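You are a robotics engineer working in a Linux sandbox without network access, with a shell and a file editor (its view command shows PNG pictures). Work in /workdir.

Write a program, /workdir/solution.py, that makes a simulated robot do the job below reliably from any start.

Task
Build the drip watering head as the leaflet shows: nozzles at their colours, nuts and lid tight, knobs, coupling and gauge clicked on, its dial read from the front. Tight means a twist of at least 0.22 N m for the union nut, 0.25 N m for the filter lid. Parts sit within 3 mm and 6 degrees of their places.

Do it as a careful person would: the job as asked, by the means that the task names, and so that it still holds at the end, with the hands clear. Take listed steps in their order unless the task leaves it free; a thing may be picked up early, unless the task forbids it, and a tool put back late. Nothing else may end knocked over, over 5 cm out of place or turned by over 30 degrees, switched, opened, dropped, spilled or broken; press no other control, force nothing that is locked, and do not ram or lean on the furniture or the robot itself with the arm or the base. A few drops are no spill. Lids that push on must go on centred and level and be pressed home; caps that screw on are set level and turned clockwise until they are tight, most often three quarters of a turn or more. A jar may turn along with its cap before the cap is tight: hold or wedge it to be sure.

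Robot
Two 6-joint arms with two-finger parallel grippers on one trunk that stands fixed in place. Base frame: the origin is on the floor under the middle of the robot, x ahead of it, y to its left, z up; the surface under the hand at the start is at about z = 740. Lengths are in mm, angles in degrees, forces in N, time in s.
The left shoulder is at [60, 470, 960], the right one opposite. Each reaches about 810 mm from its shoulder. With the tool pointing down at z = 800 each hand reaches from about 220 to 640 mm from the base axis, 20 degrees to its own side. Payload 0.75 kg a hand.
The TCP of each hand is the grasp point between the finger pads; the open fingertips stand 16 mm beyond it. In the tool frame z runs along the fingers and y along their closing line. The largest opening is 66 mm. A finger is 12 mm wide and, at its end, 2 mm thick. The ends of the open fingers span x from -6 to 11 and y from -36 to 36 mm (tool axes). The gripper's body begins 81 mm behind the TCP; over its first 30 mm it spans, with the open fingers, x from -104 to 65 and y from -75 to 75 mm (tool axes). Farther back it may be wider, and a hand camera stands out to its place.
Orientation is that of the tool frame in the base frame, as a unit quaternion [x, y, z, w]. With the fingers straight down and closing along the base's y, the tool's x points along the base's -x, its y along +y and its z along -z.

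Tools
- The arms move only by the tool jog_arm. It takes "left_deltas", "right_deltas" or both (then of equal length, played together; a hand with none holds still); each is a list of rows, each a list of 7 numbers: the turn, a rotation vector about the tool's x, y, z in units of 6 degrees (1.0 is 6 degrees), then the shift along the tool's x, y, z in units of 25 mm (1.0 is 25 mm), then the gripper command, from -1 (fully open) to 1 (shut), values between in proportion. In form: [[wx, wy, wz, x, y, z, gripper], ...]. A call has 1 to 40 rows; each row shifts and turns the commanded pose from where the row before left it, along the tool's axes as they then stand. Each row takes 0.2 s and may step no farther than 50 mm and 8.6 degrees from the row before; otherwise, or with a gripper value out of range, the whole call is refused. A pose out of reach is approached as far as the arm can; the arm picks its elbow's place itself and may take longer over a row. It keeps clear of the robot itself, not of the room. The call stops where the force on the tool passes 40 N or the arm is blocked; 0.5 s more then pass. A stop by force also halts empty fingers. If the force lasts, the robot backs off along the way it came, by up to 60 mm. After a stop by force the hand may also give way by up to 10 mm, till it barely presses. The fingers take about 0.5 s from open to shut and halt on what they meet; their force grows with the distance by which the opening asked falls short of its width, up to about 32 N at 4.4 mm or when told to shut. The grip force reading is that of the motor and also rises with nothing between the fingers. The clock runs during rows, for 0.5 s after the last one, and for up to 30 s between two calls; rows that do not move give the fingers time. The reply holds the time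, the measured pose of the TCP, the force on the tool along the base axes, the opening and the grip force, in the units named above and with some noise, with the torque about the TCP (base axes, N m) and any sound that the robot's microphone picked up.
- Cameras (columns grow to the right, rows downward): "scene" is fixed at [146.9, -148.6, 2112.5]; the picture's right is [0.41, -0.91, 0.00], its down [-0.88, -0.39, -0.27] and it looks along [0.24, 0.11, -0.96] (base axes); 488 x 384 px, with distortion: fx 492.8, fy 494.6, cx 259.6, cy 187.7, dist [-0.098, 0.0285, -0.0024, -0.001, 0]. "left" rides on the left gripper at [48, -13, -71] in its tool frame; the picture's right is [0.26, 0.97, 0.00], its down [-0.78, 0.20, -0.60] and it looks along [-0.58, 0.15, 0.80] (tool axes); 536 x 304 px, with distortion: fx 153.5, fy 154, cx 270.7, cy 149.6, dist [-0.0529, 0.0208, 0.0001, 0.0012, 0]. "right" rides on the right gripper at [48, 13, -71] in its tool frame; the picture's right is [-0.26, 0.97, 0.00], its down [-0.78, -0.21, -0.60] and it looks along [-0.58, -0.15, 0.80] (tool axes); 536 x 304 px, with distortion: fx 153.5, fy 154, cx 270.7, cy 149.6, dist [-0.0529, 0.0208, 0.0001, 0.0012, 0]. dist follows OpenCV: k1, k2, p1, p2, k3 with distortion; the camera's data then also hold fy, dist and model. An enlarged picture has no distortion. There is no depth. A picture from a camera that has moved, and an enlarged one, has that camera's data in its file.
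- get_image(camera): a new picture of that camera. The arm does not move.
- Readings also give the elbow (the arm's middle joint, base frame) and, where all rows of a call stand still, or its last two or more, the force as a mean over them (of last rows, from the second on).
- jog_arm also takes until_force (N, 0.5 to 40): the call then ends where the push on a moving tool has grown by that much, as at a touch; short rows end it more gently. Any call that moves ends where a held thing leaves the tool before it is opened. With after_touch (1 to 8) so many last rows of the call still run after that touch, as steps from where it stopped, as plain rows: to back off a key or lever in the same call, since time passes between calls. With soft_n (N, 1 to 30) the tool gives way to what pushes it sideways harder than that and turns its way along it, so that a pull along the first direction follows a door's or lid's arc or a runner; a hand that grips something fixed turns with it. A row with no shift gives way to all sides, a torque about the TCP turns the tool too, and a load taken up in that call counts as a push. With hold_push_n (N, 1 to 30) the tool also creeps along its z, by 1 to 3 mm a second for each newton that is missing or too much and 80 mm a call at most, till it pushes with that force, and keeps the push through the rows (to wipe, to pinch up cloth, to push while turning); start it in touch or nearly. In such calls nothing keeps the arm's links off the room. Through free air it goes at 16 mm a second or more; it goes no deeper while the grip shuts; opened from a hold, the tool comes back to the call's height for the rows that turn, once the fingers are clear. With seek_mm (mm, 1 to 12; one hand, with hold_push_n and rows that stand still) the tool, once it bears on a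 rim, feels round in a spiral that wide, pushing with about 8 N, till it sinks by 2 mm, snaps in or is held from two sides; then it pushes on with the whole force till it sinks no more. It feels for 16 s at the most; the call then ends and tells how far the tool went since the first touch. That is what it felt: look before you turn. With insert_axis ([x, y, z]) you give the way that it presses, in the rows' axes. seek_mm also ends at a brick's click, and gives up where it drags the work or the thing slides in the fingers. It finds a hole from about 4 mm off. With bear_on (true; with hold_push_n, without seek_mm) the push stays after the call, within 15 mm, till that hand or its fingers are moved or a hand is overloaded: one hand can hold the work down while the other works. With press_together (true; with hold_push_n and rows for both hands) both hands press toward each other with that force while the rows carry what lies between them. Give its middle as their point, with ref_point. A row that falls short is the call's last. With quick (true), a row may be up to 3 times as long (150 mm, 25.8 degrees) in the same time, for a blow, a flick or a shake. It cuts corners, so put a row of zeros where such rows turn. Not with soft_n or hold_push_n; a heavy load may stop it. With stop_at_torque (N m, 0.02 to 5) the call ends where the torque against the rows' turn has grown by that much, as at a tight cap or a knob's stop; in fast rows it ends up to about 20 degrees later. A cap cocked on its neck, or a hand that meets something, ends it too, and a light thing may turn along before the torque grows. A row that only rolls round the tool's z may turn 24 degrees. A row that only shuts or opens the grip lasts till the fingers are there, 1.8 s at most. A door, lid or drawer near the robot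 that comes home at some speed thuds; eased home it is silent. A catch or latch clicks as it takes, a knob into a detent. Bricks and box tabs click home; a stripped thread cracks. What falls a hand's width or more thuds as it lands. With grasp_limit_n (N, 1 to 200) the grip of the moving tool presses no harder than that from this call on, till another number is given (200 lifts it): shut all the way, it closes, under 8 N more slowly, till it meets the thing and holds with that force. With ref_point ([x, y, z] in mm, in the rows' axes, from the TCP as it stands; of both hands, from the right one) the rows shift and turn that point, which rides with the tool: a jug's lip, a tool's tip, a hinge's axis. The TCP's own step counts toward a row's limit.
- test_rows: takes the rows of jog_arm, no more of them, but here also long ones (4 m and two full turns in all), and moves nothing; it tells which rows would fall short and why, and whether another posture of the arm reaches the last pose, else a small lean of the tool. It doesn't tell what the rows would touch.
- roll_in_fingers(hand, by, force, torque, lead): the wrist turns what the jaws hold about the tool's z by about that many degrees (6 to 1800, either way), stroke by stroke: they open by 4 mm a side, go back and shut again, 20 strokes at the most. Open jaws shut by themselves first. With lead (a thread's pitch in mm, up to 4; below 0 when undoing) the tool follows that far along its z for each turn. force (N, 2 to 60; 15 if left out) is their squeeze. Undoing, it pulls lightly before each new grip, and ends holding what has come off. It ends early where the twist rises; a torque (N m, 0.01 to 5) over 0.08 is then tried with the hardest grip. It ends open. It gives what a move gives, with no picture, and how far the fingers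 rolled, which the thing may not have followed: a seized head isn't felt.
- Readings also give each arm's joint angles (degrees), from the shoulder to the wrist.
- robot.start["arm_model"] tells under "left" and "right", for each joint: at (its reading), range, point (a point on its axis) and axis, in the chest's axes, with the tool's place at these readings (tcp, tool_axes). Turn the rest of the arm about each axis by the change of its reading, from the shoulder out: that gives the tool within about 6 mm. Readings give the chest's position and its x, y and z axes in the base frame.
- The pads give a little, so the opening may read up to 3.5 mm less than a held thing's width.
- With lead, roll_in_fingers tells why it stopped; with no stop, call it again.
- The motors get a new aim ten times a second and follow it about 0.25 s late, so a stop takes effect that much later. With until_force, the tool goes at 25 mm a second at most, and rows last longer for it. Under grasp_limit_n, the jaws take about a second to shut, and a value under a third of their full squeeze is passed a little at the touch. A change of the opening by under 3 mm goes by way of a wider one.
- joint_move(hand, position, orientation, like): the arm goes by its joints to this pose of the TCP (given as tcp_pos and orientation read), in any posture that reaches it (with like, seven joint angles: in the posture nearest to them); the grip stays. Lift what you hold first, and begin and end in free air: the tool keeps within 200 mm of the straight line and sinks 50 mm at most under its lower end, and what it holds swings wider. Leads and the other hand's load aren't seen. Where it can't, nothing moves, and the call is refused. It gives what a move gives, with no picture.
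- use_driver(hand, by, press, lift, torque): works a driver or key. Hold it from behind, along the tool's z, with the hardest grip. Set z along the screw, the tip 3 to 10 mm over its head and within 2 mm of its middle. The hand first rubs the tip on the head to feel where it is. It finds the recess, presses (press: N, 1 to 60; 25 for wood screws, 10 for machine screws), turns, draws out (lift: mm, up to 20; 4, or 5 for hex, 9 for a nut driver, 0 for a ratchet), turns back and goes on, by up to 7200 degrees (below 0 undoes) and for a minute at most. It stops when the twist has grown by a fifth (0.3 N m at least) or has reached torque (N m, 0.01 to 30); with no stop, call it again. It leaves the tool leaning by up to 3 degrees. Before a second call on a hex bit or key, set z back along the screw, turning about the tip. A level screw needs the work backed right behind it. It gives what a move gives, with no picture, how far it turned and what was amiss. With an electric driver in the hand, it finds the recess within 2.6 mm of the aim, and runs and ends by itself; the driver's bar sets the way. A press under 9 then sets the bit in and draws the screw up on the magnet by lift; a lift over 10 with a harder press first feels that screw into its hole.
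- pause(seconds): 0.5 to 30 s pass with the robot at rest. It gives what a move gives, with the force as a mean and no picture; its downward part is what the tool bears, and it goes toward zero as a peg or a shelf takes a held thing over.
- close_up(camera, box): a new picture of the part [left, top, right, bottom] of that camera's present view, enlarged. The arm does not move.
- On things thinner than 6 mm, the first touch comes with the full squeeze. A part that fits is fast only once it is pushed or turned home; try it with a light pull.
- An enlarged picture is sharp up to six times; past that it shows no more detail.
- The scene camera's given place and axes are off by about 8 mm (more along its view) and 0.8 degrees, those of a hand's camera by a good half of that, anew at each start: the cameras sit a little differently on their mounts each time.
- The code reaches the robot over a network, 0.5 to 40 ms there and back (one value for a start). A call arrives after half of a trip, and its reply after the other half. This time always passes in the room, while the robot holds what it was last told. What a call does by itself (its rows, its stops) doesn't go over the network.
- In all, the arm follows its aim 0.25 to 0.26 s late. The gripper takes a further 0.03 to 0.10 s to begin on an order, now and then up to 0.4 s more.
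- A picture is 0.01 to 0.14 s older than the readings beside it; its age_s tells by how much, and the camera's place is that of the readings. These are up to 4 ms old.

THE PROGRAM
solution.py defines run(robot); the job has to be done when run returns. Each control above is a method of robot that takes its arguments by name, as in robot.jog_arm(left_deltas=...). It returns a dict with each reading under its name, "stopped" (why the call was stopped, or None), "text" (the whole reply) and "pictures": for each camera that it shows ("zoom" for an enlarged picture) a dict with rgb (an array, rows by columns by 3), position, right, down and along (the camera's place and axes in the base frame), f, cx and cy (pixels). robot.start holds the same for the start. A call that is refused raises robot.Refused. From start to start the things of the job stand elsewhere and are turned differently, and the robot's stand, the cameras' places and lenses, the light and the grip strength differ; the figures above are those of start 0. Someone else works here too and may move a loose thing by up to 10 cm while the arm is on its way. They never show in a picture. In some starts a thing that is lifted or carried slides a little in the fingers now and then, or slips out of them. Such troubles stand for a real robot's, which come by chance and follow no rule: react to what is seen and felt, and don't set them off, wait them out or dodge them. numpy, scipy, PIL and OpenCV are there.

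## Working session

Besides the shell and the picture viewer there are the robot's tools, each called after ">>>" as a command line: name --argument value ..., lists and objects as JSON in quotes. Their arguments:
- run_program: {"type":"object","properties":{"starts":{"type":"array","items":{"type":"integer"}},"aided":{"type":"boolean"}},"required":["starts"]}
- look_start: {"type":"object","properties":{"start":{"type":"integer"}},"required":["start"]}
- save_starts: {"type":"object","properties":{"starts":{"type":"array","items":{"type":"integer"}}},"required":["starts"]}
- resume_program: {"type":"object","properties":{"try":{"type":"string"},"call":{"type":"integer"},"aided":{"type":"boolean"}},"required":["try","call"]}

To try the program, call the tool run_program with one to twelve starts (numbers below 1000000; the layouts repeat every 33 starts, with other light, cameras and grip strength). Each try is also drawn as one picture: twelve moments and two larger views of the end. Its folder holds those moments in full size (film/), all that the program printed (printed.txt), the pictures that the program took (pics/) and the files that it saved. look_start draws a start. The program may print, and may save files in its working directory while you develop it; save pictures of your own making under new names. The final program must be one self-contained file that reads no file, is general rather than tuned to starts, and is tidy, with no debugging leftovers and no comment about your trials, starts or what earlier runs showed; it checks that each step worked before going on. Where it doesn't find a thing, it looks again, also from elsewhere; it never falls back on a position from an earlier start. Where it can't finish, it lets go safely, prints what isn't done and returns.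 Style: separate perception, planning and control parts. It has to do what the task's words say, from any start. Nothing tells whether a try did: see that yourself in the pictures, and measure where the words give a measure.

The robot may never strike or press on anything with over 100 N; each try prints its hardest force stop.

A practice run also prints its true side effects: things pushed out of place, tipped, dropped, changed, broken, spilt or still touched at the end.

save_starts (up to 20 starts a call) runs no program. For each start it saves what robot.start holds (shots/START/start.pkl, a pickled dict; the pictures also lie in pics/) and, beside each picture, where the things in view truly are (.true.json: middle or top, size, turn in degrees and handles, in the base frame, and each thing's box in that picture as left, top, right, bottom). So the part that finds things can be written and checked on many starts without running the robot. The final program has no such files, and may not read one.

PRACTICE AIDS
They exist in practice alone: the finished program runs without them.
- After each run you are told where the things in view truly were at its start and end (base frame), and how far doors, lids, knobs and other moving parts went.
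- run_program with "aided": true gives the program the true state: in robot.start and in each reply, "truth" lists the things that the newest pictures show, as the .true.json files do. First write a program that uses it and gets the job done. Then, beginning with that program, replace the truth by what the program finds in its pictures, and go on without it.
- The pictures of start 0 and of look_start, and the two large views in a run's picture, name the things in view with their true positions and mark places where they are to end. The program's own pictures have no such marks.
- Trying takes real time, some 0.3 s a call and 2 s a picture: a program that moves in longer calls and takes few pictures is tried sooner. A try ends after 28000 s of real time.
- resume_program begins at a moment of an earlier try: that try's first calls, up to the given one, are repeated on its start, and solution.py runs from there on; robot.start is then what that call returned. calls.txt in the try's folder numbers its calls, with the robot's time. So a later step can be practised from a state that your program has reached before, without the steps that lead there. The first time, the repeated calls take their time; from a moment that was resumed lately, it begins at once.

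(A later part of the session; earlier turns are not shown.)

```bash
cd /workdir; cat src/10_geometry* src/20_models* src/30_vision*
```

```text
"""Builds the drip watering head that the leaflet shows.

Lengths are in mm, angles in degrees and forces in N. A pose is a 4 x 4 matrix in the base frame.
The parts of this file: geometry, models, perception, planning, control, the job.
"""
import contextlib
import copy
import itertools
import re
from collections import Counter
from dataclasses import dataclass, field

import cv2
import numpy as np
from scipy.spatial import ConvexHull
from scipy.spatial.distance import cdist
from scipy.spatial.transform import Rotation

cv2.setNumThreads(1)

HANDS = ("left", "right")
UP = np.array([0.0, 0.0, 1.0])


class Trouble(Exception):
    """A step did not work; the caller may try again."""


# ======================================================================================
# Geometry
# ======================================================================================

def rot(vector):
    """The rotation matrix of a rotation vector."""
    return cv2.Rodrigues(np.radians(np.asarray(vector, float)))[0]


def rotvec(matrix):
    return Rotation.from_matrix(matrix).as_rotvec(degrees=True)


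def pose(place=(0, 0, 0), turn=np.eye(3)):
    result = np.eye(4)
    result[:3, :3], result[:3, 3] = turn, place
    return result


def flat_pose(x, y, z, yaw=0.0):
    return pose((x, y, z), rot(UP * yaw))


def inverse(a):
    return pose(-a[:3, :3].T @ a[:3, 3], a[:3, :3].T)


def carry(a, points):
    return np.asarray(points, float) @ a[:3, :3].T + a[:3, 3]


def shifted(a, by):
    return pose(a[:3, 3] + by, a[:3, :3])


def moved(a, twist):
    """The pose shifted by twist[:3] and turned about its own origin by twist[3:], in base axes."""
    return pose(a[:3, 3] + twist[:3], rot(twist[3:]) @ a[:3, :3])


def twist_between(a, b):
    return np.r_[b[:3, 3] - a[:3, 3], rotvec(b[:3, :3] @ a[:3, :3].T)]


def length(vector):
    return np.linalg.norm(vector, axis=-1)


def unit(vector):
    return vector / (length(vector)[..., None] + 1e-12)


def heading(vector):
    return np.degrees(np.arctan2(vector[1], vector[0]))


def wrap(angle):
    return (angle + 180) % 360 - 180


def turn_onto(a, b):
    """The shortest rotation vector that takes direction a to direction b."""
    axis = np.cross(a, b)
    return unit(axis) * np.degrees(np.arctan2(length(axis), a @ b))


def angle_between(a, b):
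    return np.degrees(np.arctan2(length(np.cross(a, b)), a @ b))


def swing(axis, a, b):
    """The angle about an axis that brings direction a nearest to direction b."""
    return np.degrees(np.arctan2(np.cross(a, b) @ axis, a @ b - (a @ axis) * (b @ axis)))


def tool_turn(yaw, pitch=0.0):
    """Fingers down, pitched forward toward the heading yaw, with the camera behind them."""
    return rot(UP * yaw) @ rot((0, -pitch, 0)) @ np.diag([-1.0, 1.0, -1.0])


class Kinematics:
    """One arm's chain of six joints."""

    JOINTS = [0, 1, 3, 4, 5, 6]
    REACH = 600.0

    def __init__(self, model, chest):
        self.zero = np.array(model["at"])[self.JOINTS]
        self.limits = np.array(model["range"])[self.JOINTS]
        self.points = np.array(model["point"])[self.JOINTS] + chest
        self.axes = unit(np.array(model["axis"])[self.JOINTS])
        self.tool = pose(model["tcp"] + chest, Rotation.from_matrix(np.transpose(model["tool_axes"])).as_matrix())
        self.shoulder, self.sense = self.points[1], np.sign(self.axes[5] @ self.tool[:3, 2])
        self.wrist = carry(inverse(self.tool), self.points[4])
        links = self.points[[2, 4]] - self.points[[1, 2]]
        self.links, self.bend = length(links), angle_between(*links)
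        self.errors = np.zeros(6)       # about how far the joints lie from their readings

    def chain(self, angles):
        """The tool's pose, and a point and the direction of each joint's axis."""
        frame, points, axes = np.eye(4), [], []
        for axis, point, angle in zip(self.axes, self.points, angles - self.zero):
            points.append(carry(frame, point))
            axes.append(frame[:3, :3] @ axis)
            turn = rot(axis * angle)
            frame = frame @ pose(point - turn @ point, turn)
        return frame @ self.tool, np.array(points), np.array(axes)

    def forward(self, angles):
        return self.chain(angles)[0]

    def jacobian(self, angles, local=(0, 0, 0)):
        """The tool's pose, and the twist of a point of the tool for one degree of each joint."""
        tool, points, axes = self.chain(angles)
        return tool, np.vstack([np.radians(np.cross(axes, carry(tool, local) - points)).T, axes.T])

    def span(self, goal):
        """How far the wrist is from the shoulder in a pose."""
        return length(carry(goal, self.wrist) - self.shoulder)

    def backward(self, goal):
        """The joint angles for a pose; None near a joint's end, a stretched elbow or a straight wrist."""
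        wrist, span, (upper, lower) = carry(goal, self.wrist), self.span(goal), self.links
        if not 200 < span < self.REACH:
            return None
        angles = self.zero.copy()
        angles[2] += np.degrees(np.arccos((span ** 2 - upper ** 2 - lower ** 2) / (2 * upper * lower))) - self.bend
        for joint in (0, 1):
            _, points, axes = self.chain(angles)
            angles[joint] += swing(axes[joint], points[4] - points[joint], wrist - points[joint])
        _, points, _ = self.chain(angles)
        angles[4] = angle_between(points[4] - points[2], goal[:3, 2])
        if angles[4] < 10:
            return None
        for joint, column in ((3, 2), (5, 0)):
            tool, _, axes = self.chain(angles)
            angles[joint] = wrap(angles[joint] + swing(axes[joint], tool[:3, column], goal[:3, column]))
        tool, jacobian = self.jacobian(angles)
        angles += np.linalg.solve(jacobian, twist_between(tool, goal))
        return angles if ((angles > self.limits[:, 0] + 8) & (angles < self.limits[:, 1] - 8)).all() else None

    def weight_torques(self, angles):
        """About how many N m the arm's own weight puts on each joint."""
        tool, points, axes = self.chain(angles)
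        middles = [0.3 * points[1] + 0.7 * points[2], (points[2] + points[4]) / 2, carry(tool, (-15, 0, -130))]
        torques = np.zeros(6)
        for joint, first in ((1, 0), (2, 1), (3, 2), (4, 2)):
            arm = np.sum(middles[first:] - points[joint], axis=0)
            torques[joint] = np.cross(arm, -0.0088 * UP) @ axes[joint]
        return torques


# ======================================================================================
# Models: the shapes of the hand, the plate and the parts
# ======================================================================================

TABLE, TABLE_FRONT = 740.0, 190.0
BOARD = TABLE + 8.0
STAND_FRONT, STAND_TOP = 180.0, 845.0       # the robot's own stand


class Shape:
    """The edges that a thing shows in a picture, and the cylinders that it fills."""

    def __init__(self):
        self.circles, self.walls, self.pipes, self.lines, self.cylinders = [], [], [], [], []
        self.rims = []      # circles that show at one height on the eye's side and at another beyond

    def add_post(self, x, y, sections, circles):
        """An upright round thing: sections are (radius, z, radius, z), circles (radius, z)."""
        for r0, z0, r1, z1 in sections:
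            self.walls.append((x, y, r0, z0, r1, z1))
            self.cylinders.append((x, y, z0, x, y, z1, min(r0, r1)))
        self.circles += [(x, y, z, r) for r, z in circles]

    def add_pipe(self, a, b, radius):
        self.pipes.append((np.array(a, float), np.array(b, float), radius))
        self.cylinders.append((*a, *b, radius))

    def add_lines(self, *corners):
        self.lines += [(np.array(a, float), np.array(b, float)) for a, b in zip(corners, corners[1:])]

    def solids(self, at):
        """Rows of (one end, other end, radius) in the base frame."""
        c = np.array(self.cylinders, float).reshape(-1, 7)
        return np.c_[carry(at, c[:, :3]), carry(at, c[:, 3:6]), c[:, 6]]

    def edges(self, eye, step):
        """Points on the edges as seen from the eye, and the edges' directions there."""
        points, directions, lines = [], [], list(self.lines)
        for x, y, near, far, r in [(x, y, z, z, r) for x, y, z, r in self.circles] + self.rims:
            a = np.linspace(0, 2 * np.pi, max(6, int(2 * np.pi * r / step)), endpoint=False)
            z = np.where(eye[0] * np.cos(a) + eye[1] * np.sin(a) > r, near, far)
            points.append(np.stack([x + r * np.cos(a), y + r * np.sin(a), z], 1))
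            directions.append(np.stack([-np.sin(a), np.cos(a), 0 * a], 1))
        for x, y, r0, z0, r1, z1 in self.walls:
            to_eye = eye - (x, y, z0)
            cosine = (r0 + to_eye[2] * (r1 - r0) / (z1 - z0)) / (np.hypot(*to_eye[:2]) + 1e-9)
            for side in (-1, 1) if abs(cosine) < 1 else ():
                a = np.arctan2(to_eye[1], to_eye[0]) + side * np.arccos(cosine)
                out = np.array([np.cos(a), np.sin(a), 0])
                lines.append((r0 * out + (x, y, z0), r1 * out + (x, y, z1)))
        for a, b, r in self.pipes:
            axis = unit(b - a)
            to_eye = eye - a - axis * ((eye - a) @ axis)
            cosine = min(r / length(to_eye), 1)
            for side in (-1, 1):
                out = cosine * unit(to_eye) + side * np.sqrt(1 - cosine ** 2) * np.cross(axis, unit(to_eye))
                lines.append((a + r * out, b + r * out))
        for a, b in lines:
            count = max(1, int(length(b - a) / step))
            points.append(a + ((np.arange(count) + 0.5) / count)[:, None] * (b - a))
            directions.append(np.tile(unit(b - a), (count, 1)))
        return np.vstack(points), np.vstack(directions)


# One finger in tool axes, with y counted outward from half the opening: z, x from, x to, y from, y to.
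FINGER = [(16, -1.2, 8.5, 0, 2.1), (-30, -17.6, 18, 4.4, 21.7), (-47, -23, 26.5, 6, 26), (-81, -26, 26, 7, 28)]
FINGERTIP, PAD = np.array([3.6, 0.0, 16.0]), np.array([3.6, 0.0, 13.0])
FINGER_CORNERS = np.array([[(x, y, z) for x in (x0, x1) for y in (y0, y1)] for z, x0, x1, y0, y1 in FINGER])
FINGER_PLANES = [np.unique(ConvexHull(np.vstack(pair)).equations.round(5), axis=0)
                 for pair in zip(FINGER_CORNERS, FINGER_CORNERS[1:])]


def lattice(*spans):
    """The points of a lattice, given (from, to, count) for each axis."""
    return np.array(list(itertools.product(*[np.linspace(*span) for span in spans])))


FINGER_SKIN = np.vstack([lattice((x0, x1, 5), (y0, y1, 3), (z, z, 1))
                         for z in (16, 12, 8, 3, -3, -10, -18, -27, -37, -47, -60, -72)
                         for x0, x1, y0, y1 in [[np.interp(z, *np.array(FINGER)[::-1, [0, k]].T) for k in (1, 2, 3, 4)]]])
HAND_SKIN = np.vstack([lattice((-42, 42, 7), (-75, 75, 11), (-81, -111, 2)),
                       lattice((-104, 65, 13), (-35, 35, 6), (-81, -111, 2)),
                       lattice((32, 64, 3), (-33, 33, 5), (-66, -66, 1)),
                       lattice((-45, 45, 4), (-45, 45, 4), (-140, -220, 3))])


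def finger_skin(gap):
    """Points all over both fingers, in tool axes."""
    return np.vstack([(FINGER_SKIN + (0, gap / 2, 0)) * (1, side, 1) for side in (-1, 1)])


def finger_shape(gap):
    """The straight outlines of the open fingertips, in tool axes."""
    shape = Shape()
    for side in (-1, 1):
        for line in ([(0.0, -0.08, 16), (7.3, -0.08, 16)], [(-1.87, 0.1, 14.2), (-14.05, 3.44, -20)],
                     [(8.92, 2.91, 14.08), (13.45, 12.32, -8)]):
            shape.add_lines(*[(x, side * (gap / 2 + y), z) for x, y, z in line])
    return shape


# The plate's frame lies on the table under its middle, with the labels toward -y.
PLATE_SIZE = np.array([119.4, 99.5, 15.0])
COLUMNS = (-78.0, 0.0, 78.0)
LABEL_ROW, OUTLET_ROW, VALVE_ROW, REAR_ROW = -86.8, -58.3, 1.7, 65.7


def plate_shape():
    shape, (w, d, top), pipe = Shape(), PLATE_SIZE, 27.35
    for x in COLUMNS:
        shape.add_post(x, OUTLET_ROW, [(13.0, top, 13.0, 46.3), (13.25, 46.3, 13.25, 56.4)],
                       [(13.0, top), (13.25, 46.3), (13.25, 56.4), (10.65, 56.4)])
        shape.add_post(x, VALVE_ROW, [(14.95, top, 14.95, 47.25), (3.5, 47.25, 3.5, 58.1)],
                       [(14.95, top), (14.95, 47.25), (3.5, 47.25), (3.5, 58.1)])
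        shape.add_pipe((x, OUTLET_ROW, pipe), (x, VALVE_ROW, pipe), 9.0)
        shape.add_lines((x + 27.8, -96.3, top), (x + 27.8, -77.2, top), (x - 27.8, -77.2, top), (x - 27.8, -96.3, top))
    for x, body, shoulder, stud, end in ((-78, 15.65, 45.55, 7.3, 63.6), (78, 13.6, 45.45, 4.4, 57.6)):
        shape.add_post(x, REAR_ROW, [(body, top, body, shoulder), (stud, shoulder, stud, end)],
                       [(body, top), (body, shoulder), (stud, shoulder), (stud, end)])
    shape.add_post(0, REAR_ROW, [(28.8, top, 28.8, 61.4), (23.65, 61.4, 23.65, 78.4)],
                   [(28.8, top), (28.8, 61.4), (23.65, 78.4), (20.55, 78.4)])
    for y in (VALVE_ROW, REAR_ROW):
        shape.add_pipe((-78, y, pipe), (78, y, pipe), 11.05)
    shape.add_pipe((0, VALVE_ROW, pipe), (0, REAR_ROW, pipe), 11.05)
    shape.add_lines(*[(x * w, y * d, top - 0.5) for x, y in ((-1, -1), (1, -1), (1, 1), (-1, 1), (-1, -1))])
    return shape


PLATE = plate_shape()
PLATE_CORNERS = np.array([(-1, -1, 1), (1, -1, 1), (1, 1, 1), (-1, 1, 1)]) * PLATE_SIZE
PLATE_HULL = np.vstack([PLATE_CORNERS, PLATE_CORNERS * (1, 1, 0), lattice((-98, 98, 2), (-75, 95, 2), (80, 80, 1))])
PLATE_POSTS = [(x, y, r) for x, y, z0, _, _, z1, r in PLATE.cylinders if z0 == PLATE_SIZE[2] and r < 20]


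def lathe(profile, circles):
    """A round part from its outline and its visible circles, both as (radius, z)."""
    shape = Shape()
    shape.add_post(0, 0, [(*a, *b) for a, b in zip(profile, profile[1:]) if b[1] > a[1]], circles)
    return shape


def circle(radius, z, count=16):
    a = np.linspace(0, 2 * np.pi, count, endpoint=False)
    return np.c_[radius * np.cos(a), radius * np.sin(a), np.full(count, z)]


def thin_ring(outer, inner, height):
    """A ring of which only the silhouette counts."""
    shape, corners = Shape(), circle((outer + inner) / 2, height / 2, 12)
    shape.rims = [(0, 0, 0.8, height - 0.8, outer), (0, 0, height - 0.8, 0.8, inner)]
    shape.cylinders = [(*a, *b, 1.5) for a, b in zip(corners, np.roll(corners, 1, 0))]
    return shape


@dataclass(eq=False)
class Kind:
    """A kind of part. Its frame lies in the middle of its underside."""
    name: str
    colour: str
    shape: Shape
    grip_width: float
    grip_height: float      # of the fingertips over its underside
    squeeze: float
    steepest: float         # how far the tool may lean while it puts the part on
    raised: float = 0.0     # how high its holder keeps it over the board
    reversible: bool = False
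    shiny: bool = False     # its sides mirror the table

    def __post_init__(self):
        rings = {(r, z) for _, _, z, r in self.shape.circles} | {w[k:k + 2] for w in self.shape.walls for k in (2, 4)}
        rings |= {(rim[4], z) for rim in self.shape.rims for z in rim[2:4]}
        self.hull = np.vstack([circle(r, z) for r, z in sorted(rings)])
        self.radius, self.height = self.hull[:, 0].max(), self.hull[:, 2].max()
        self.middle = UP * self.height / 2

    def resting(self, x, y, level, turn=np.eye(3)):
        """The pose in which it rests on a level with its middle over a place."""
        dx, dy, _ = turn @ self.middle
        return pose((x - dx, y - dy, level - (self.hull @ turn[2]).min()), turn)


NOZZLE_SHAPE = lathe([(10, 0), (10, 6.8), (6.4, 6.8), (6.4, 32.5), (2.9, 35), (2.9, 43), (2.2, 46)],
                     [(10, 6.8), (2.2, 46)])
NOZZLES = {colour: Kind(colour + " nozzle", colour, NOZZLE_SHAPE, 12.8, 21, 20, 35) for colour in ("red", "blue", "yellow")}
SCREEN = Kind("filter screen", "grey",
              lathe([(14, 0), (14, 47.5)], [(14, z) for z in (0.5, 5, 15, 19, 29, 33, 43)] + [(13, 48), (10.3, 48)]),
              28, 38, 20, 35, reversible=True, shiny=True)
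GASKET = Kind("filter gasket", "red", thin_ring(29, 24.3, 4), 4, 1.5, 10, 20, raised=7, reversible=True)
LID = Kind("filter lid", "green", lathe([(28.9, 0.5), (28.9, 29)], [(28.45, 0.9), (28.45, 30)]), 57.8, 14, 200, 30)
COUPLING = Kind("hose coupling", "yellow",
                lathe([(14.7, 0), (14.7, 20.3), (12.6, 20.3), (12.6, 30.5), (6.3, 34), (6.3, 48), (5, 52.8)],
                      [(14.6, 0), (14.4, 20.3), (12.6, 30.5), (5.1, 52.8), (3.6, 52.8)]), 25, 24, 200, 30)
GAUGE = Kind("pressure gauge", "grey",
             lathe([(11, 0), (11, 16), (21.7, 16), (21.7, 31)], [(11, 0.3), (21.7, 16), (21.1, 32), (19.6, 32)]),
             43.4, 19, 200, 30, shiny=True)
KNOB = Kind("valve knob", "green", lathe([(14.4, 2), (14.4, 16.5)], [(13.95, 0.1), (14, 18)]), 27.8, 6, 200, 35)
SEAL = Kind("rubber seal", "red", lathe([(9.8, 1), (9.8, 4)], [(9.8, 0.9), (8.8, 5), (4.9, 5)]),
            20, 3.4, 6, 20, raised=7, reversible=True)
NUT = Kind("union nut", "grey", lathe([(18.2, 0.5), (18.2, 15)], [(17.3, 0.7), (17.35, 16.1), (7.5, 16.1)]),
           35.6, 4, 200, 30)
GASKET_WALL = 26.6          # the middle of the gasket's wall lies this far from its axis
RINGS = (SEAL, GASKET)
# How a part is pressed from above: the opening of the fingers, and the height of their tips on it.
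PRESSED = {COUPLING: (14.5, 33), GAUGE: (0.5, 32), KNOB: (0.5, 18), GASKET: (50.5, 4), SEAL: (5, 5)}
KINDS = [SCREEN, GASKET, LID, COUPLING, GAUGE, KNOB, SEAL, NUT, *NOZZLES.values()]
KITS = ((GASKET, LID, COUPLING, GAUGE), (KNOB, SEAL, NUT, *NOZZLES.values()))       # each is laid out on a board


WELL_SEEN = 0.62


@dataclass(eq=False)
class Part:
    kind: Kind
    pose: np.ndarray
    score: float = 1.0      # how well it was seen
    dial: float = 0.0       # by how much a gauge's dial is turned in its frame

    @property
    def centre(self):
        return carry(self.pose, self.kind.middle)

    @property
    def hull(self):
        return carry(self.pose, self.kind.hull)

    @property
    def solids(self):
        return self.kind.shape.solids(self.pose)

    @property
    def upright(self):
        return self.pose[2, 2] > 0.7

    def carried(self, by):
        return Part(self.kind, by @ self.pose, self.score, self.dial)


@dataclass(eq=False)
class Seat:
    """Where a part belongs on the plate. The heights are those of the part's underside."""
    kind: Kind
    x: float
    y: float
    rim: float              # where it first meets the plate's fitting
    rest: float             # how far the hand takes it down
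    home: float             # where it ends
    fastening: str = "none"
    height: float = None    # where the part is now, if it is there
    turned: float = 0.0     # how far it has been screwed on
    high_side: float = None     # the heading in which a gasket hangs on the neck
    fast: bool = False      # clicked on, tight or lying flat
    done: bool = False

    def empty(self):
        self.height, self.turned, self.high_side, self.fast, self.done = None, 0.0, None, False, False

    def at(self, z, yaw=0.0):
        return flat_pose(self.x, self.y, z, yaw)


def leaflet_steps(colours):
    """The seats in the order of the leaflet, given the colours of the three labels."""
    return ([Seat(SCREEN, 0, REAR_ROW, 78.4, 42.0, 42.0), Seat(GASKET, 0, REAR_ROW, 78.4, 77.4, 61.4),
             Seat(LID, 0, REAR_ROW, 78.4, 75.0, 66.0, "screw"), Seat(COUPLING, -78, REAR_ROW, 63.6, 45.3, 45.7, "click"),
             Seat(GAUGE, 78, REAR_ROW, 57.6, 45.5, 46.0, "click")]
            + [Seat(KNOB, x, VALVE_ROW, 58.1, 47.3, 48.0, "click") for x in COLUMNS]
            + [Seat(SEAL, x, OUTLET_ROW, 56.4, 54.6, 46.0) for x in COLUMNS]
            + [Seat(NOZZLES[colour], x, OUTLET_ROW, 56.4, 51.0, 51.0) for x, colour in zip(COLUMNS, colours)]
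            + [Seat(NUT, x, OUTLET_ROW, 97.0, 54.5, 48.3, "screw") for x in COLUMNS])


# ======================================================================================
# Perception: pictures
# ======================================================================================

NO_SOLIDS = np.zeros((0, 7))


def hidden_by(solids, eye, points, margin):
    """Which points lie behind one of the cylinders, each grown by the margin."""
    axis = solids[:, 3:6] - solids[:, :3]
    height, axis, origin, rays = length(axis), unit(axis), eye - solids[:, :3], points - eye
    level, climb = (origin * axis).sum(1), rays @ axis.T
    a = (rays ** 2).sum(1)[:, None] - climb ** 2 + 1e-9
    b = rays @ origin.T - climb * level
    c = (origin ** 2).sum(1) - level ** 2 - (solids[:, 6] + margin) ** 2
    root = np.sqrt(np.maximum(b * b - a * c, 0))
    climb = np.where(abs(climb) < 1e-6, 1e-6, climb)
    ends = (-margin - level) / climb, (height + margin - level) / climb
    enter, leave = np.maximum((-b - root) / a, np.minimum(*ends)), np.minimum((-b + root) / a, np.maximum(*ends))
    return ((enter < leave) & (enter < 1) & (leave > 0)).any(1)


class View:
    """An undistorted picture, with the pose of its camera and of the hand that carries it."""

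    def __init__(self, picture, camera, tool=None, gap=0.0):
        self.rgb = picture["rgb"]
        self.size = np.array(self.rgb.shape[1::-1])
        self.focal, self.centre = picture["f"], np.array([picture["cx"], picture["cy"]])
        self.camera, self.tool, self.gap = camera, tool, gap
        self.smooth = cv2.GaussianBlur(self.rgb.astype(np.float32), (0, 0), 0.9)
        self.grain = float(np.percentile(length(np.diff(self.smooth[::3], axis=1)), 30))
        self.maps = {}

    @property
    def eye(self):
        return self.camera[:3, 3]

    def local(self, points):
        return (points - self.eye) @ self.camera[:3, :3]

    def pixels(self, points):
        local = self.local(points)
        return local[..., :2] / np.maximum(local[..., 2:], 1) * self.focal + self.centre

    def on_level(self, pixels, z):
        """Where the rays through the pixels meet a level plane."""
        flat = (pixels - self.centre) / self.focal
        rays = np.concatenate([flat, np.ones_like(flat[..., :1])], -1) @ self.camera[:3, :3].T
        return self.eye + rays * (z - self.eye[2]) / np.minimum(rays[..., 2:], -1e-3)

    def scale(self, point):
        """Pixels per mm at a point."""
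        return self.focal / max(self.local(point)[2], 30)

    def behind_fingers(self, points, margin=0.7):
        hidden = np.zeros(len(points), bool)
        if self.tool is None:
            return hidden
        local = carry(inverse(self.tool), np.vstack([self.eye, points]))
        for side, planes in itertools.product((-1, 1), FINGER_PLANES):
            outside = (local * (1, side, 1) - (0, self.gap / 2, 0)) @ planes[:, :3].T + planes[:, 3] - margin
            slope = outside[1:] - outside[0]
            crossing = -outside[0] / np.where(abs(slope) < 1e-9, 1e-9, slope)
            hidden |= np.where(slope < 0, crossing, 0).max(1) < np.where(slope >= 0, crossing, 1).min(1).clip(max=1)
        return hidden

    def shows(self, points, own=NO_SOLIDS, others=NO_SOLIDS):
        pixels = self.pixels(points)
        shown = (self.local(points)[:, 2] > 10) & (pixels > 3).all(1) & (pixels < self.size - 4).all(1)
        shown[shown] = ~hidden_by(own, self.eye, points[shown], -0.35)
        shown[shown] = ~(hidden_by(others, self.eye, points[shown], 0.7) | self.behind_fingers(points[shown]))
        return shown

    def outline(self, shape, at, others=NO_SOLIDS, spacing=5.0):
        """The visible edge points of a shape (in its own frame), their pixels and their normals."""
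        points, directions = shape.edges(carry(inverse(at), self.eye), spacing / self.scale(at[:3, 3]))
        shown = self.shows(carry(at, points), shape.solids(at), others)
        points, directions = points[shown], directions[shown]
        pixels = self.pixels(carry(at, points))
        along = unit(self.pixels(carry(at, points + 0.1 * directions)) - pixels)
        return points, pixels, along[:, ::-1] * (1, -1)

    def sample(self, pixels):
        pixels = pixels.astype(np.float32)
        return cv2.remap(self.smooth, pixels[..., 0], pixels[..., 1], cv2.INTER_LINEAR, borderMode=cv2.BORDER_REPLICATE)

    def edges_across(self, pixels, normals, reach):
        """Along each normal: the offsets of the picture's edges, and their strengths from 0 to 1."""
        offsets, along = np.arange(-reach - 2, reach + 3), normals[:, None, ::-1] * (1, -1)
        line = pixels[:, None] + offsets[:, None] * normals[:, None]
        before, middle, after = (self.sample(line + k * along) for k in (-1.5, 0, 1.5))
        profile = (before + middle + after) / 3
        slope = length(profile[:, 2:] - profile[:, :-2]) / 2
        left, top, right = slope[:, :-2], slope[:, 1:-1], slope[:, 2:]
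        crosswise = length(after - before)[:, 2:-2] / 3
        floor = 1.2 + 1.5 * self.grain
        peak = (top >= left) & (top > right) & (top > floor) & (top > 1.3 * crosswise)
        where = offsets[2:-2] + np.where(peak, 0.5 * (left - right) / np.minimum(left - 2 * top + right, -1e-6), 0)
        return where, np.where(peak, top / (top + 2 * floor), 0)

    def direction_maps(self, shrink):
        """How much each pixel of the shrunken picture looks like an edge of each of 8 directions."""
        if shrink not in self.maps:
            small = cv2.resize(self.smooth, None, fx=1 / shrink, fy=1 / shrink, interpolation=cv2.INTER_AREA)
            gx, gy = cv2.Sobel(small, -1, 1, 0) / 8, cv2.Sobel(small, -1, 0, 1) / 8
            xx, xy, yy = (gx * gx).sum(2), (gx * gy).sum(2), (gy * gy).sum(2)
            strength = np.sqrt(xx + yy) / (np.sqrt(xx + yy) + 12)
            maps = []
            for a in np.arange(8) * np.pi / 8:
                share = (xx * np.cos(a) ** 2 + xy * np.sin(2 * a) + yy * np.sin(a) ** 2) / (xx + yy + 1e-3)
                maps.append(cv2.GaussianBlur((share ** 3 - 0.3) * strength, (0, 0), 0.8))
            self.maps[shrink] = np.array(maps, np.float32)
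        return self.maps[shrink]


@dataclass
class Fit:
    pose: np.ndarray
    score: float = 0.0      # the share of the visible outline that lies on edges of the picture
    points: int = 0


def slide(view, shape, at, reach, grain, others=NO_SOLIDS):
    """Slides a shape level, by up to the reach, to where its outline fits best; gives the pose and a score."""
    scale = view.scale(at[:3, 3])
    shrink = int(max(1, round(grain * scale)))
    _, pixels, normals = view.outline(shape, at, others, spacing=2.5 * shrink)
    if len(pixels) < 8:
        return at, 0.0
    span = int(reach * scale / shrink) + 1
    maps = np.pad(view.direction_maps(shrink), ((0, 0), (span, span + 1), (span, span + 1)))
    windows = np.lib.stride_tricks.sliding_window_view(maps, (2 * span + 1, 2 * span + 1), axis=(1, 2))
    cells = ((pixels + 0.5) / shrink).astype(int)
    bins = np.round(np.arctan2(normals[:, 1], normals[:, 0]) / np.pi * 8).astype(int) % 8
    scores = windows[bins, cells[:, 1], cells[:, 0]].mean(0)
    step = (np.array(np.unravel_index(scores.argmax(), scores.shape))[::-1] - span) * shrink
    here, there = view.on_level(np.array([pixels.mean(0), pixels.mean(0) + step]), at[2, 3] + 10)
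    return shifted(at, there - here), float(scores.max())


def fit_edges(view, shape, start, spread, capture, others=NO_SOLIDS, prior=None, worth=15, axes=np.eye(3)):
    """Moves a shape till its outline lies on the picture's edges, which may be `capture` mm away.

    `spread` tells how far the pose may be from the prior one (by default the start), as a twist in the axes.
    `worth` is the number of independent measurements that the whole outline is good for.
    """
    at, prior = start, start if prior is None else prior
    scale, both = view.scale(start[:3, 3]), np.kron(np.eye(2), axes)
    stiffness = both / np.square(spread) @ both.T
    fine = max(0.8, 0.15 * scale)
    rounds = int(np.log(max(capture * scale / fine, 1)) / np.log(1.5)) + 2
    for width in np.geomspace(max(capture * scale, fine), fine, rounds):
        points, pixels, normals = view.outline(shape, at, others)
        if len(points) < 10:
            return Fit(start)
        where, strength = view.edges_across(pixels, normals, int(2.5 * width) + 1)
        for _ in range(4):
            world = carry(at, points)
            offset = ((view.pixels(world) - pixels) * normals).sum(1)
            weights = strength * np.exp(-0.5 * ((where - offset[:, None]) / width) ** 2)
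            total = weights.sum(1)
            error = (weights * where).sum(1) / (total + 1e-9) - offset
            trust = total / (total + 0.2) * min(1, worth / len(points)) / (0.5 * width) ** 2
            local = view.local(world)
            pull = np.c_[normals, -(normals * local[:, :2]).sum(1) / local[:, 2]] * view.focal / local[:, 2:]
            pull = pull @ view.camera[:3, :3].T
            jacobian = np.c_[pull, np.radians(np.cross(world - at[:3, 3], pull))]
            at = moved(at, np.linalg.solve(jacobian.T @ (jacobian * trust[:, None]) + stiffness,
                                           jacobian.T @ (trust * error) + stiffness @ twist_between(at, prior)))
    near = (strength > 0) & (abs(where - offset[:, None]) < max(1.2, 0.35 * scale))
    return Fit(at, float(near.any(1).mean()), len(points))
```

```bash
cd /workdir; cat src/35_finding* src/40_calibration*
```

```text
# ======================================================================================
# Perception: finding the plate and the parts
# ======================================================================================

# Colours as the logarithms of red and of blue over green.
COLOURS = {"wood": (0.24, -0.28), "red": (0.76, -0.2), "green": (-0.42, -0.3), "blue": (-0.3, 0.5),
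           "yellow": (0.2, -0.9), "grey": (0.0, 0.02)}


def colour_mask(view, colour):
    if "colours" not in view.maps:
        logs = np.log(view.smooth + 10)
        chroma = logs[..., None, ::2] - logs[..., None, 1:2]
        view.maps["colours"] = length(chroma - np.float32(list(COLOURS.values()))).argmin(-1)
    return view.maps["colours"] == list(COLOURS).index(colour)


def edges_of(view, kind):
    """The view in which a part's edges are sought. The gasket's are faint, so only its redness is kept."""
    if kind is not GASKET:
        return view
    logs, tint = np.log(view.smooth + 10), copy.copy(view)
    red = logs[..., :1] - logs[..., 1:2]
    tint.smooth = np.repeat(150 * (red - max(float(np.median(red)), 0.2) - 0.1).clip(0, 0.3), 3, 2)
    tint.maps, tint.grain = {}, 3.0
    return tint


def silhouette(view, points):
    return cv2.convexHull(view.pixels(points).clip(-3000, 3000).astype(np.float32))


def filled(view, outlines, grown=0):
    """A mask of the picture's pixels inside the outlines."""
    mask = np.zeros(view.rgb.shape[:2], np.uint8)
    for outline in outlines:
        cv2.fillConvexPoly(mask, outline.round().astype(np.int32), 1)
    return cv2.dilate(mask, np.ones((2 * grown + 1,) * 2, np.uint8)) > 0


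def finger_mask(view):
    fingers = [carry(view.tool, (np.vstack(pair) + (0, view.gap / 2, 0)) * (1, side, 1))
               for side in (-1, 1) for pair in zip(FINGER_CORNERS[:2], FINGER_CORNERS[1:3])]
    return filled(view, [silhouette(view, finger) for finger in fingers], grown=int(view.focal / 60))


def blobs(view, colour, hidden):
    """The outlines of the patches of a colour, and whether each is seen whole."""
    mask = cv2.morphologyEx((colour_mask(view, colour) & ~hidden).astype(np.uint8), cv2.MORPH_OPEN, np.ones((3, 3)))
    border = cv2.dilate(np.pad(hidden[1:-1, 1:-1], 1, constant_values=True).astype(np.uint8), np.ones((3, 3)))
    for contour in cv2.findContours(mask, cv2.RETR_EXTERNAL, cv2.CHAIN_APPROX_NONE)[0]:
        if cv2.contourArea(contour) > 25:
            whole = border[contour[:, 0, 1], contour[:, 0, 0]].mean() < 0.1
            yield cv2.convexHull(contour).astype(np.float32), whole


def overlap(a, b):
    common = cv2.intersectConvexConvex(a, b)[0]
    return common / (cv2.contourArea(a) + cv2.contourArea(b) - common + 1e-6)


def centre_of(outline):
    moments = cv2.moments(outline)
    return np.array([moments["m10"], moments["m01"]]) / (moments["m00"] + 1e-9)


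def coloured_points(kind, at):
    """The points that bound the patch of colour that a part shows."""
    return carry(at, kind.hull[kind.hull[:, 2] > kind.height - 1.5] if kind.shiny and at[2, 2] > 0.7 else kind.hull)


def share_of(view, colour, points, others=NO_SOLIDS):
    """The share of the visible points that show a colour."""
    columns, rows = view.pixels(points[view.shows(points, others=others)]).round().astype(int).T
    return colour_mask(view, colour)[rows, columns].sum() / max(len(rows), 4)


def colour_share(view, kind, at, others=NO_SOLIDS):
    """The share of a part's visible surface that shows its colour."""
    points = coloured_points(kind, at)
    return share_of(view, kind.colour, points.mean(0) + (points - points.mean(0)) * (0.92 if kind is GASKET else 0.75), others)


def attitudes(kind):
    """The ways in which a part may rest: upright, on its side or on its head."""
    yield np.eye(3)
    if kind not in RINGS:
        slant = np.degrees(np.arctan2(3.6, 30)) if kind.shape is NOZZLE_SHAPE else 0
        for yaw in range(0, 180 if kind.reversible else 360, 15):
            yield rot(UP * yaw) @ rot((0, 90 + slant, 0))


def spread_for(kind, at, across, height):
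    """How far a part that rests may be from a pose: one that stands can only be shifted."""
    if at[2, 2] < 0.7:
        return [across, across, height, 3, 3, 12]
    return [across, across, height] + [8 if kind in RINGS else 0.3] * 2 + [0.01]


def explain_blob(view, outline, kind):
    """The pose of a part that best explains a patch of colour."""
    guesses = []
    for turn in attitudes(kind):
        at = kind.resting(0, 0, BOARD + kind.raised, turn)
        at = shifted(at, (view.on_level(centre_of(outline), at[2, 3]) - at[:3, 3]))
        for _ in range(2):
            points = coloured_points(kind, at)
            here, there = view.on_level(np.array([centre_of(silhouette(view, points)), centre_of(outline)]),
                                        points[:, 2].mean())
            at = shifted(at, there - here)
        guesses.append((overlap(silhouette(view, coloured_points(kind, at)), outline), at))
    fits, edges = [Fit(np.eye(4))], edges_of(view, kind)
    for match, at in guesses[:1] + sorted(guesses[1:], key=lambda guess: -guess[0])[:2]:
        if match > 0.35:
            start, _ = slide(edges, kind.shape, at, 5, 0.7)
            fit = fit_edges(edges, kind.shape, start, spread_for(kind, at, 8, 4), 2)
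            match = max(overlap(silhouette(view, points), outline)
                        for points in (coloured_points(kind, fit.pose), carry(fit.pose, kind.hull)))
            fit.score *= min(1, match / 0.8) * (1 if at[2, 2] > 0.7 else 0.85)
            if kind in RINGS:
                fit.score *= 1 - 0.5 * share_of(view, kind.colour, carry(fit.pose, circle(1.5, kind.height, 6)))
            fits.append(fit)
    return max(fits, key=lambda fit: fit.score)


def find_parts(view, kinds, ignored=()):
    """The parts that a view shows whole. `ignored` are sets of points that bound other things."""
    hidden, found = finger_mask(view) | filled(view, [silhouette(view, points) for points in ignored]), []
    for colour in dict.fromkeys(kind.colour for kind in kinds):
        for outline, whole in blobs(view, colour, hidden):
            if whole:
                trials = [(kind, explain_blob(view, outline, kind)) for kind in kinds if kind.colour == colour]
                found.append(max(trials, key=lambda trial: trial[1].score))
    return [Part(kind, fit.pose, fit.score) for kind, fit in found if fit.score > 0.45]


def fit_resting(view, part, reach, others):
    """Finds a part again that rests within a reach of where it was."""
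    kind, edges = part.kind, edges_of(view, part.kind)
    start, _ = slide(edges, kind.shape, part.pose, reach, 0.7, others)
    fit = fit_edges(edges, kind.shape, start, spread_for(kind, start, 8, 6), 4 if kind is GASKET else 2, others, worth=25)
    if kind is SEAL and angle_between(fit.pose[:3, 2], UP) < 10:
        level = flat_pose(*fit.pose[:3, 3], heading(start[:, 0]))
        fit = fit_edges(view, kind.shape, level, [8, 8, 6, 0.01, 0.01, 0.01], 1, others)
    fit.score *= min(1, colour_share(view, kind, fit.pose, others) / 0.6)
    return fit


def fit_held(view, load, sure):
    """Finds a part between the fingers, also where it has slid or swung in them; `sure` if it was seen there before."""
    kind, at, pad = load.kind, view.tool @ load.pose, carry(view.tool, PAD)
    forward = unit(np.cross(view.tool[:3, 1], at[:3, 2]))
    axes = np.column_stack([forward, np.cross(at[:3, 2], forward), at[:3, 2]])
    edges, droop = edges_of(view, kind), 3 if kind is GASKET else 1.5
    fits = [fit_edges(edges, kind.shape, at, [2, 1, 2, droop, 2.5, 0.01], 1.5, worth=30, axes=axes)]
    if sure:
        fits.append(fit_edges(edges, kind.shape, at, [0.3] * 5 + [0.01], 0.4, axes=axes))
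        fits[0].score -= 0.06
    if max(fit.score for fit in fits) < 0.7:
        for x, z, swung in itertools.product((-4, 0, 4), (0, -5), (-12, 0, 12)):
            start = pose(pad + axes @ (x, 0, z), rot(axes[:, 1] * swung)) @ pose(-pad) @ at
            fits.append(fit_edges(edges, kind.shape, start, [4, 1, 4, droop, 8, 0.01], 2.5, worth=30, axes=axes))
            fits[-1].score -= 0.1
    for fit in fits:
        fit.score *= min(1, colour_share(view, kind, fit.pose) / 0.5)
    return max(fits, key=lambda fit: fit.score)


def fit_seated(view, seat, plate, others):
    """Finds a part on its fitting, also where it stands too high or aside."""
    kind, others, fits = seat.kind, np.vstack([others, PLATE.solids(plate)]), []
    edges = edges_of(view, kind)
    for z, reach in ((seat.height, 0), (seat.height + 2, 8), (seat.rim, 8)):
        start = slide(edges, kind.shape, plate @ seat.at(z), reach, 0.7, others)[0] if reach else plate @ seat.at(z)
        fits.append(fit_edges(edges, kind.shape, start, [2, 2, 4, 4, 4, 0.01], 3, others, worth=30))
        fits[-1].score *= min(1, colour_share(view, kind, fits[-1].pose, others) / 0.5) * (0.9 if reach else 1)
        if fits[-1].score > 0.8:
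            break
    return max(fits, key=lambda fit: fit.score)


def judge_seat(view, seat, plate, fit):
    """Whether a part is on its seat, and whether it lies flat. A seal shows as red in the outlet's mouth, not on its rim."""
    if seat.kind is SEAL:
        mouth, rim = (share_of(view, "red", carry(plate @ seat.at(seat.rim), circle(r, 0, 24))) for r in (6.5, 12.3))
        return mouth > 0.3 and rim < 0.2, mouth > 0.75
    off = twist_between(plate @ seat.at(seat.height), fit.pose)
    errors = np.array([length(off[:2]), abs(off[2]), length(off[3:5])])
    there = fit.score > 0.5 and (errors < {GASKET: (3, 14, 21), SCREEN: (3, 5, 5)}.get(seat.kind, (4, 8, 12))).all()
    if there and seat.kind is GAUGE:
        dial, match = read_dial(view, fit.pose)
        there = match < 0.35 or abs(dial) < 5.5
    return there, seat.kind is not GASKET or errors[2] < 9


def fit_plate(view, guess, reach, others):
    """Finds the plate again within a reach of where it was."""
    if reach < 6:
        return fit_edges(view, PLATE, guess, [4, 4, 3, 0.7, 0.7, 1], reach, others, worth=60)
    turned = [slide(view, PLATE, guess @ flat_pose(0, 0, 0, yaw), reach, 2.5, others) for yaw in range(-9, 10, 3)]
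    return fit_edges(view, PLATE, max(turned, key=lambda trial: trial[1])[0], [30, 30, 20, 5, 5, 8], 7, others, worth=60)


def find_plate(view, others=NO_SOLIDS):
    """Finds the plate anywhere in a view, beginning at its coloured labels."""
    guesses = [(flat_pose(0, 0, TABLE), 0.0)]
    for colour in NOZZLES:
        for outline, _ in blobs(view, colour, finger_mask(view)):
            corners = view.on_level(outline[:, 0], TABLE + PLATE_SIZE[2])[:, :2].astype(np.float32)
            (x, y), sides, angle = cv2.minAreaRect(corners)
            if 42 < max(sides) < 68 and 11 < min(sides) < 27:
                for yaw, column in itertools.product(angle + 90 * (sides[1] > sides[0]) + np.array([0, 180]), COLUMNS):
                    at = flat_pose(x, y, TABLE, yaw) @ pose((-column, -LABEL_ROW, 0))
                    guesses.append(slide(view, PLATE, at, 12, 2.5, others))
    fits = [fit_edges(view, PLATE, at, [30, 30, 20, 5, 5, 8], 7, others, worth=60)
            for at, score in sorted(guesses, key=lambda guess: -guess[1])[:3] if score > 0]
    return max(fits, key=lambda fit: fit.score * min(1, fit.points / 250), default=Fit(np.eye(4)))


def label_votes(view, plate):
    """For each label, the share of it that shows each of the nozzles' colours."""
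    patch = np.array([(x, LABEL_ROW + y, PLATE_SIZE[2]) for x in range(-24, 25, 4) for y in range(-6, 7, 3)])
    votes = []
    for column in COLUMNS:
        points = carry(plate, patch + (column, 0, 0))
        columns, rows = view.pixels(points[view.shows(points, PLATE.solids(plate))]).round().astype(int).T
        votes.append([colour_mask(view, colour)[rows, columns].sum() / len(patch) for colour in NOZZLES])
    return np.array(votes)


def dial_pattern(image):
    """The fine detail of a dial, drawn at 3 pixels per mm, by angle and radius."""
    detail = cv2.GaussianBlur(image, (0, 0), 1.0) - cv2.GaussianBlur(image, (0, 0), 5.0)
    return [cv2.warpPolar(detail, (54, 360), (66 + dx, 66 + dy), 54, cv2.INTER_LINEAR)[:, 12:]
            for dx, dy in itertools.product((0, -1.5, 1.5), repeat=2)]


def drawn_dial():
    """The gauge's face when it is read from -y: nine ticks, the needle at the first, and BAR below the hub."""
    image = np.zeros((133, 133), np.uint8)
    strokes = [(225 - 33.75 * k, 15.2 if k % 2 else 12.8, 18, 255) for k in range(9)] + [(225, 0, 13, 150)]
    for angle, inner, outer, white in strokes:
        way = 3 * np.array([np.cos(np.radians(angle)), -np.sin(np.radians(angle))])
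        ends = [tuple(np.round((66 + radius * way) * 16).astype(int)) for radius in (inner, outer)]
        cv2.line(image, *ends, white, 3, cv2.LINE_AA, 4)
    cv2.putText(image, "BAR", (43, 107), cv2.FONT_HERSHEY_SIMPLEX, 0.76, 255, 2, cv2.LINE_AA)
    return dial_pattern(image.astype(np.float32))[0]


def read_dial(view, at):
    """By how much a gauge's dial is turned in the frame of a pose, and how well it then matches."""
    steps = (np.arange(133) - 66) / 3
    face = np.stack([*np.meshgrid(steps, -steps), np.full((133, 133), GAUGE.height)], -1)
    drawn, matches = drawn_dial(), []
    for seen in dial_pattern(view.sample(view.pixels(carry(at, face))).mean(2)):
        spectrum = (np.fft.rfft(seen, axis=0) * np.fft.rfft(drawn, axis=0).conj()).sum(1)
        matches.append(np.fft.irfft(spectrum) / (np.linalg.norm(seen) * np.linalg.norm(drawn) + 1e-6))
    matches = np.max(matches, axis=0)
    return wrap(-float(matches.argmax())), float(matches.max())


# ======================================================================================
# Perception: where the hands, their cameras and the plate truly are
# ======================================================================================

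def picture_pose(picture):
    axes = np.column_stack([picture["right"], picture["down"], picture["along"]])
    return pose(picture["position"], Rotation.from_matrix(axes).as_matrix())


def read_pose(reply, hand):
    return pose(reply[hand + "_tcp_pos"], Rotation.from_quat(reply[hand + "_orientation"]).as_matrix())


@dataclass(eq=False)
class Mark:
    """A thing that stands still at a known height while it is looked at."""
    x: float
    y: float
    z: float
    yaw: float = 0.0

    @property
    def pose(self):
        return flat_pose(self.x, self.y, self.z, self.yaw)


class Calibration:
    """Learns from sightings of marks how far each arm lies from its readings.

    For each arm it keeps the joints' zero errors, their give under the arm's weight, and a turn of
    the camera about the fingertips.
    """

    SPREAD = np.array([2.0, 2.0, 2.0, 4.0, 2.5, 4.0] + [0.02, 0.15, 0.5, 0.7, 0.7, 0.02] + [0.35] * 3)
    NOISE = np.array([0.35] * 3 + [0.1] * 3)

    def __init__(self, start):
        chest = np.array(start["chest position"])
        self.arms = {h: Kinematics(start["arm_model"][h], chest) for h in HANDS}
        self.mounts = {h: inverse(read_pose(start, h)) @ picture_pose(start["pictures"][h]) for h in HANDS}
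        self.errors = {h: np.zeros(len(self.SPREAD)) for h in HANDS}
        self.sightings = {h: [] for h in HANDS}

    def joint_errors(self, hand, angles):
        return self.errors[hand][:6] + self.errors[hand][6:12] * self.arms[hand].weight_torques(angles)

    def read_angles(self, hand, true):
        """The readings at which an arm's joints stand at true angles."""
        return true - self.joint_errors(hand, true - self.arms[hand].errors)

    def mount(self, hand):
        return moved(pose(FINGERTIP), np.r_[0, 0, 0, self.errors[hand][12:]]) @ pose(-FINGERTIP) @ self.mounts[hand]

    def add_sighting(self, hand, angles, mark, seen):
        """Takes in a mark's pose as the camera saw it. The first sightings and the latest ones are kept."""
        sightings = self.sightings[hand]
        sightings.append((angles, self.arms[hand].weight_torques(angles), mark, seen))
        if len(sightings) > 24:
            del sightings[10]
        for _ in range(4):
            if self.refine() < 0.2:
                break
        self.arms[hand].errors = self.joint_errors(hand, angles)

    def refine(self):
        """One step of robust least squares over all sightings; gives the step's size."""
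        n = len(self.SPREAD)
        marks = list(dict.fromkeys(sighting[2] for hand in HANDS for sighting in self.sightings[hand]))
        stiffness = np.r_[np.tile(self.SPREAD ** -2, 2), np.full(3 * len(marks), 1e-4)]
        normal = np.diag(stiffness)
        pull = -stiffness * np.r_[self.errors["left"], self.errors["right"], np.zeros(3 * len(marks))]
        for side, hand in enumerate(HANDS):
            errors, mount = self.errors[hand], self.mount(hand)
            for angles, torques, mark, seen in self.sightings[hand]:
                tool, joints = self.arms[hand].jacobian(angles + errors[:6] + errors[6:12] * torques, FINGERTIP)
                miss = twist_between(tool @ pose(FINGERTIP), mark.pose @ inverse(mount @ seen) @ pose(FINGERTIP)) / self.NOISE
                jacobian, first = np.zeros((6, len(stiffness))), n * side
                jacobian[:, first:first + 12] = np.c_[joints, joints * torques]
                jacobian[3:, first + 12:first + n] = tool[:3, :3]
                first = 2 * n + 3 * marks.index(mark)
                jacobian[:2, first:first + 2] = -np.eye(2)
                jacobian[:, first + 2] = -np.r_[np.radians(np.cross(UP, carry(tool, FINGERTIP) - mark.pose[:3, 3])), UP]
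                jacobian /= self.NOISE[:, None]
                trust = max(0.02, 1 / (1 + miss @ miss / 25))
                normal += trust * jacobian.T @ jacobian
                pull += trust * jacobian.T @ miss
        step = np.linalg.solve(normal, pull)
        for side, hand in enumerate(HANDS):
            self.errors[hand] += step[side * n:side * n + n]
        for mark, (x, y, yaw) in zip(marks, step[2 * n:].reshape(-1, 3)):
            mark.x, mark.y, mark.yaw = mark.x + x, mark.y + y, mark.yaw + yaw
        return np.abs(step[:2 * n]).max()


def find_mount(picture, mount, gap):
    """Where the camera sits on the hand, from its picture of the open fingertips."""
    shape, tips = finger_shape(gap), pose(turn=tool_turn(0))
    shape.lines = [(a - FINGERTIP, b - FINGERTIP) for a, b in shape.lines]
    view, fits = View(picture, tips @ pose(-FINGERTIP) @ mount), []
    for depth in (-7, 0, 7):
        start, _ = slide(view, shape, shifted(tips, depth * unit(view.eye)), 16, 0.8)
        fits.append(fit_edges(view, shape, start, [8, 8, 8, 0.4, 0.4, 0.4], 1.5, prior=tips, worth=40))
    best = max(fits, key=lambda fit: fit.score)
    return pose(FINGERTIP) @ inverse(best.pose) @ view.camera, best.score
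```

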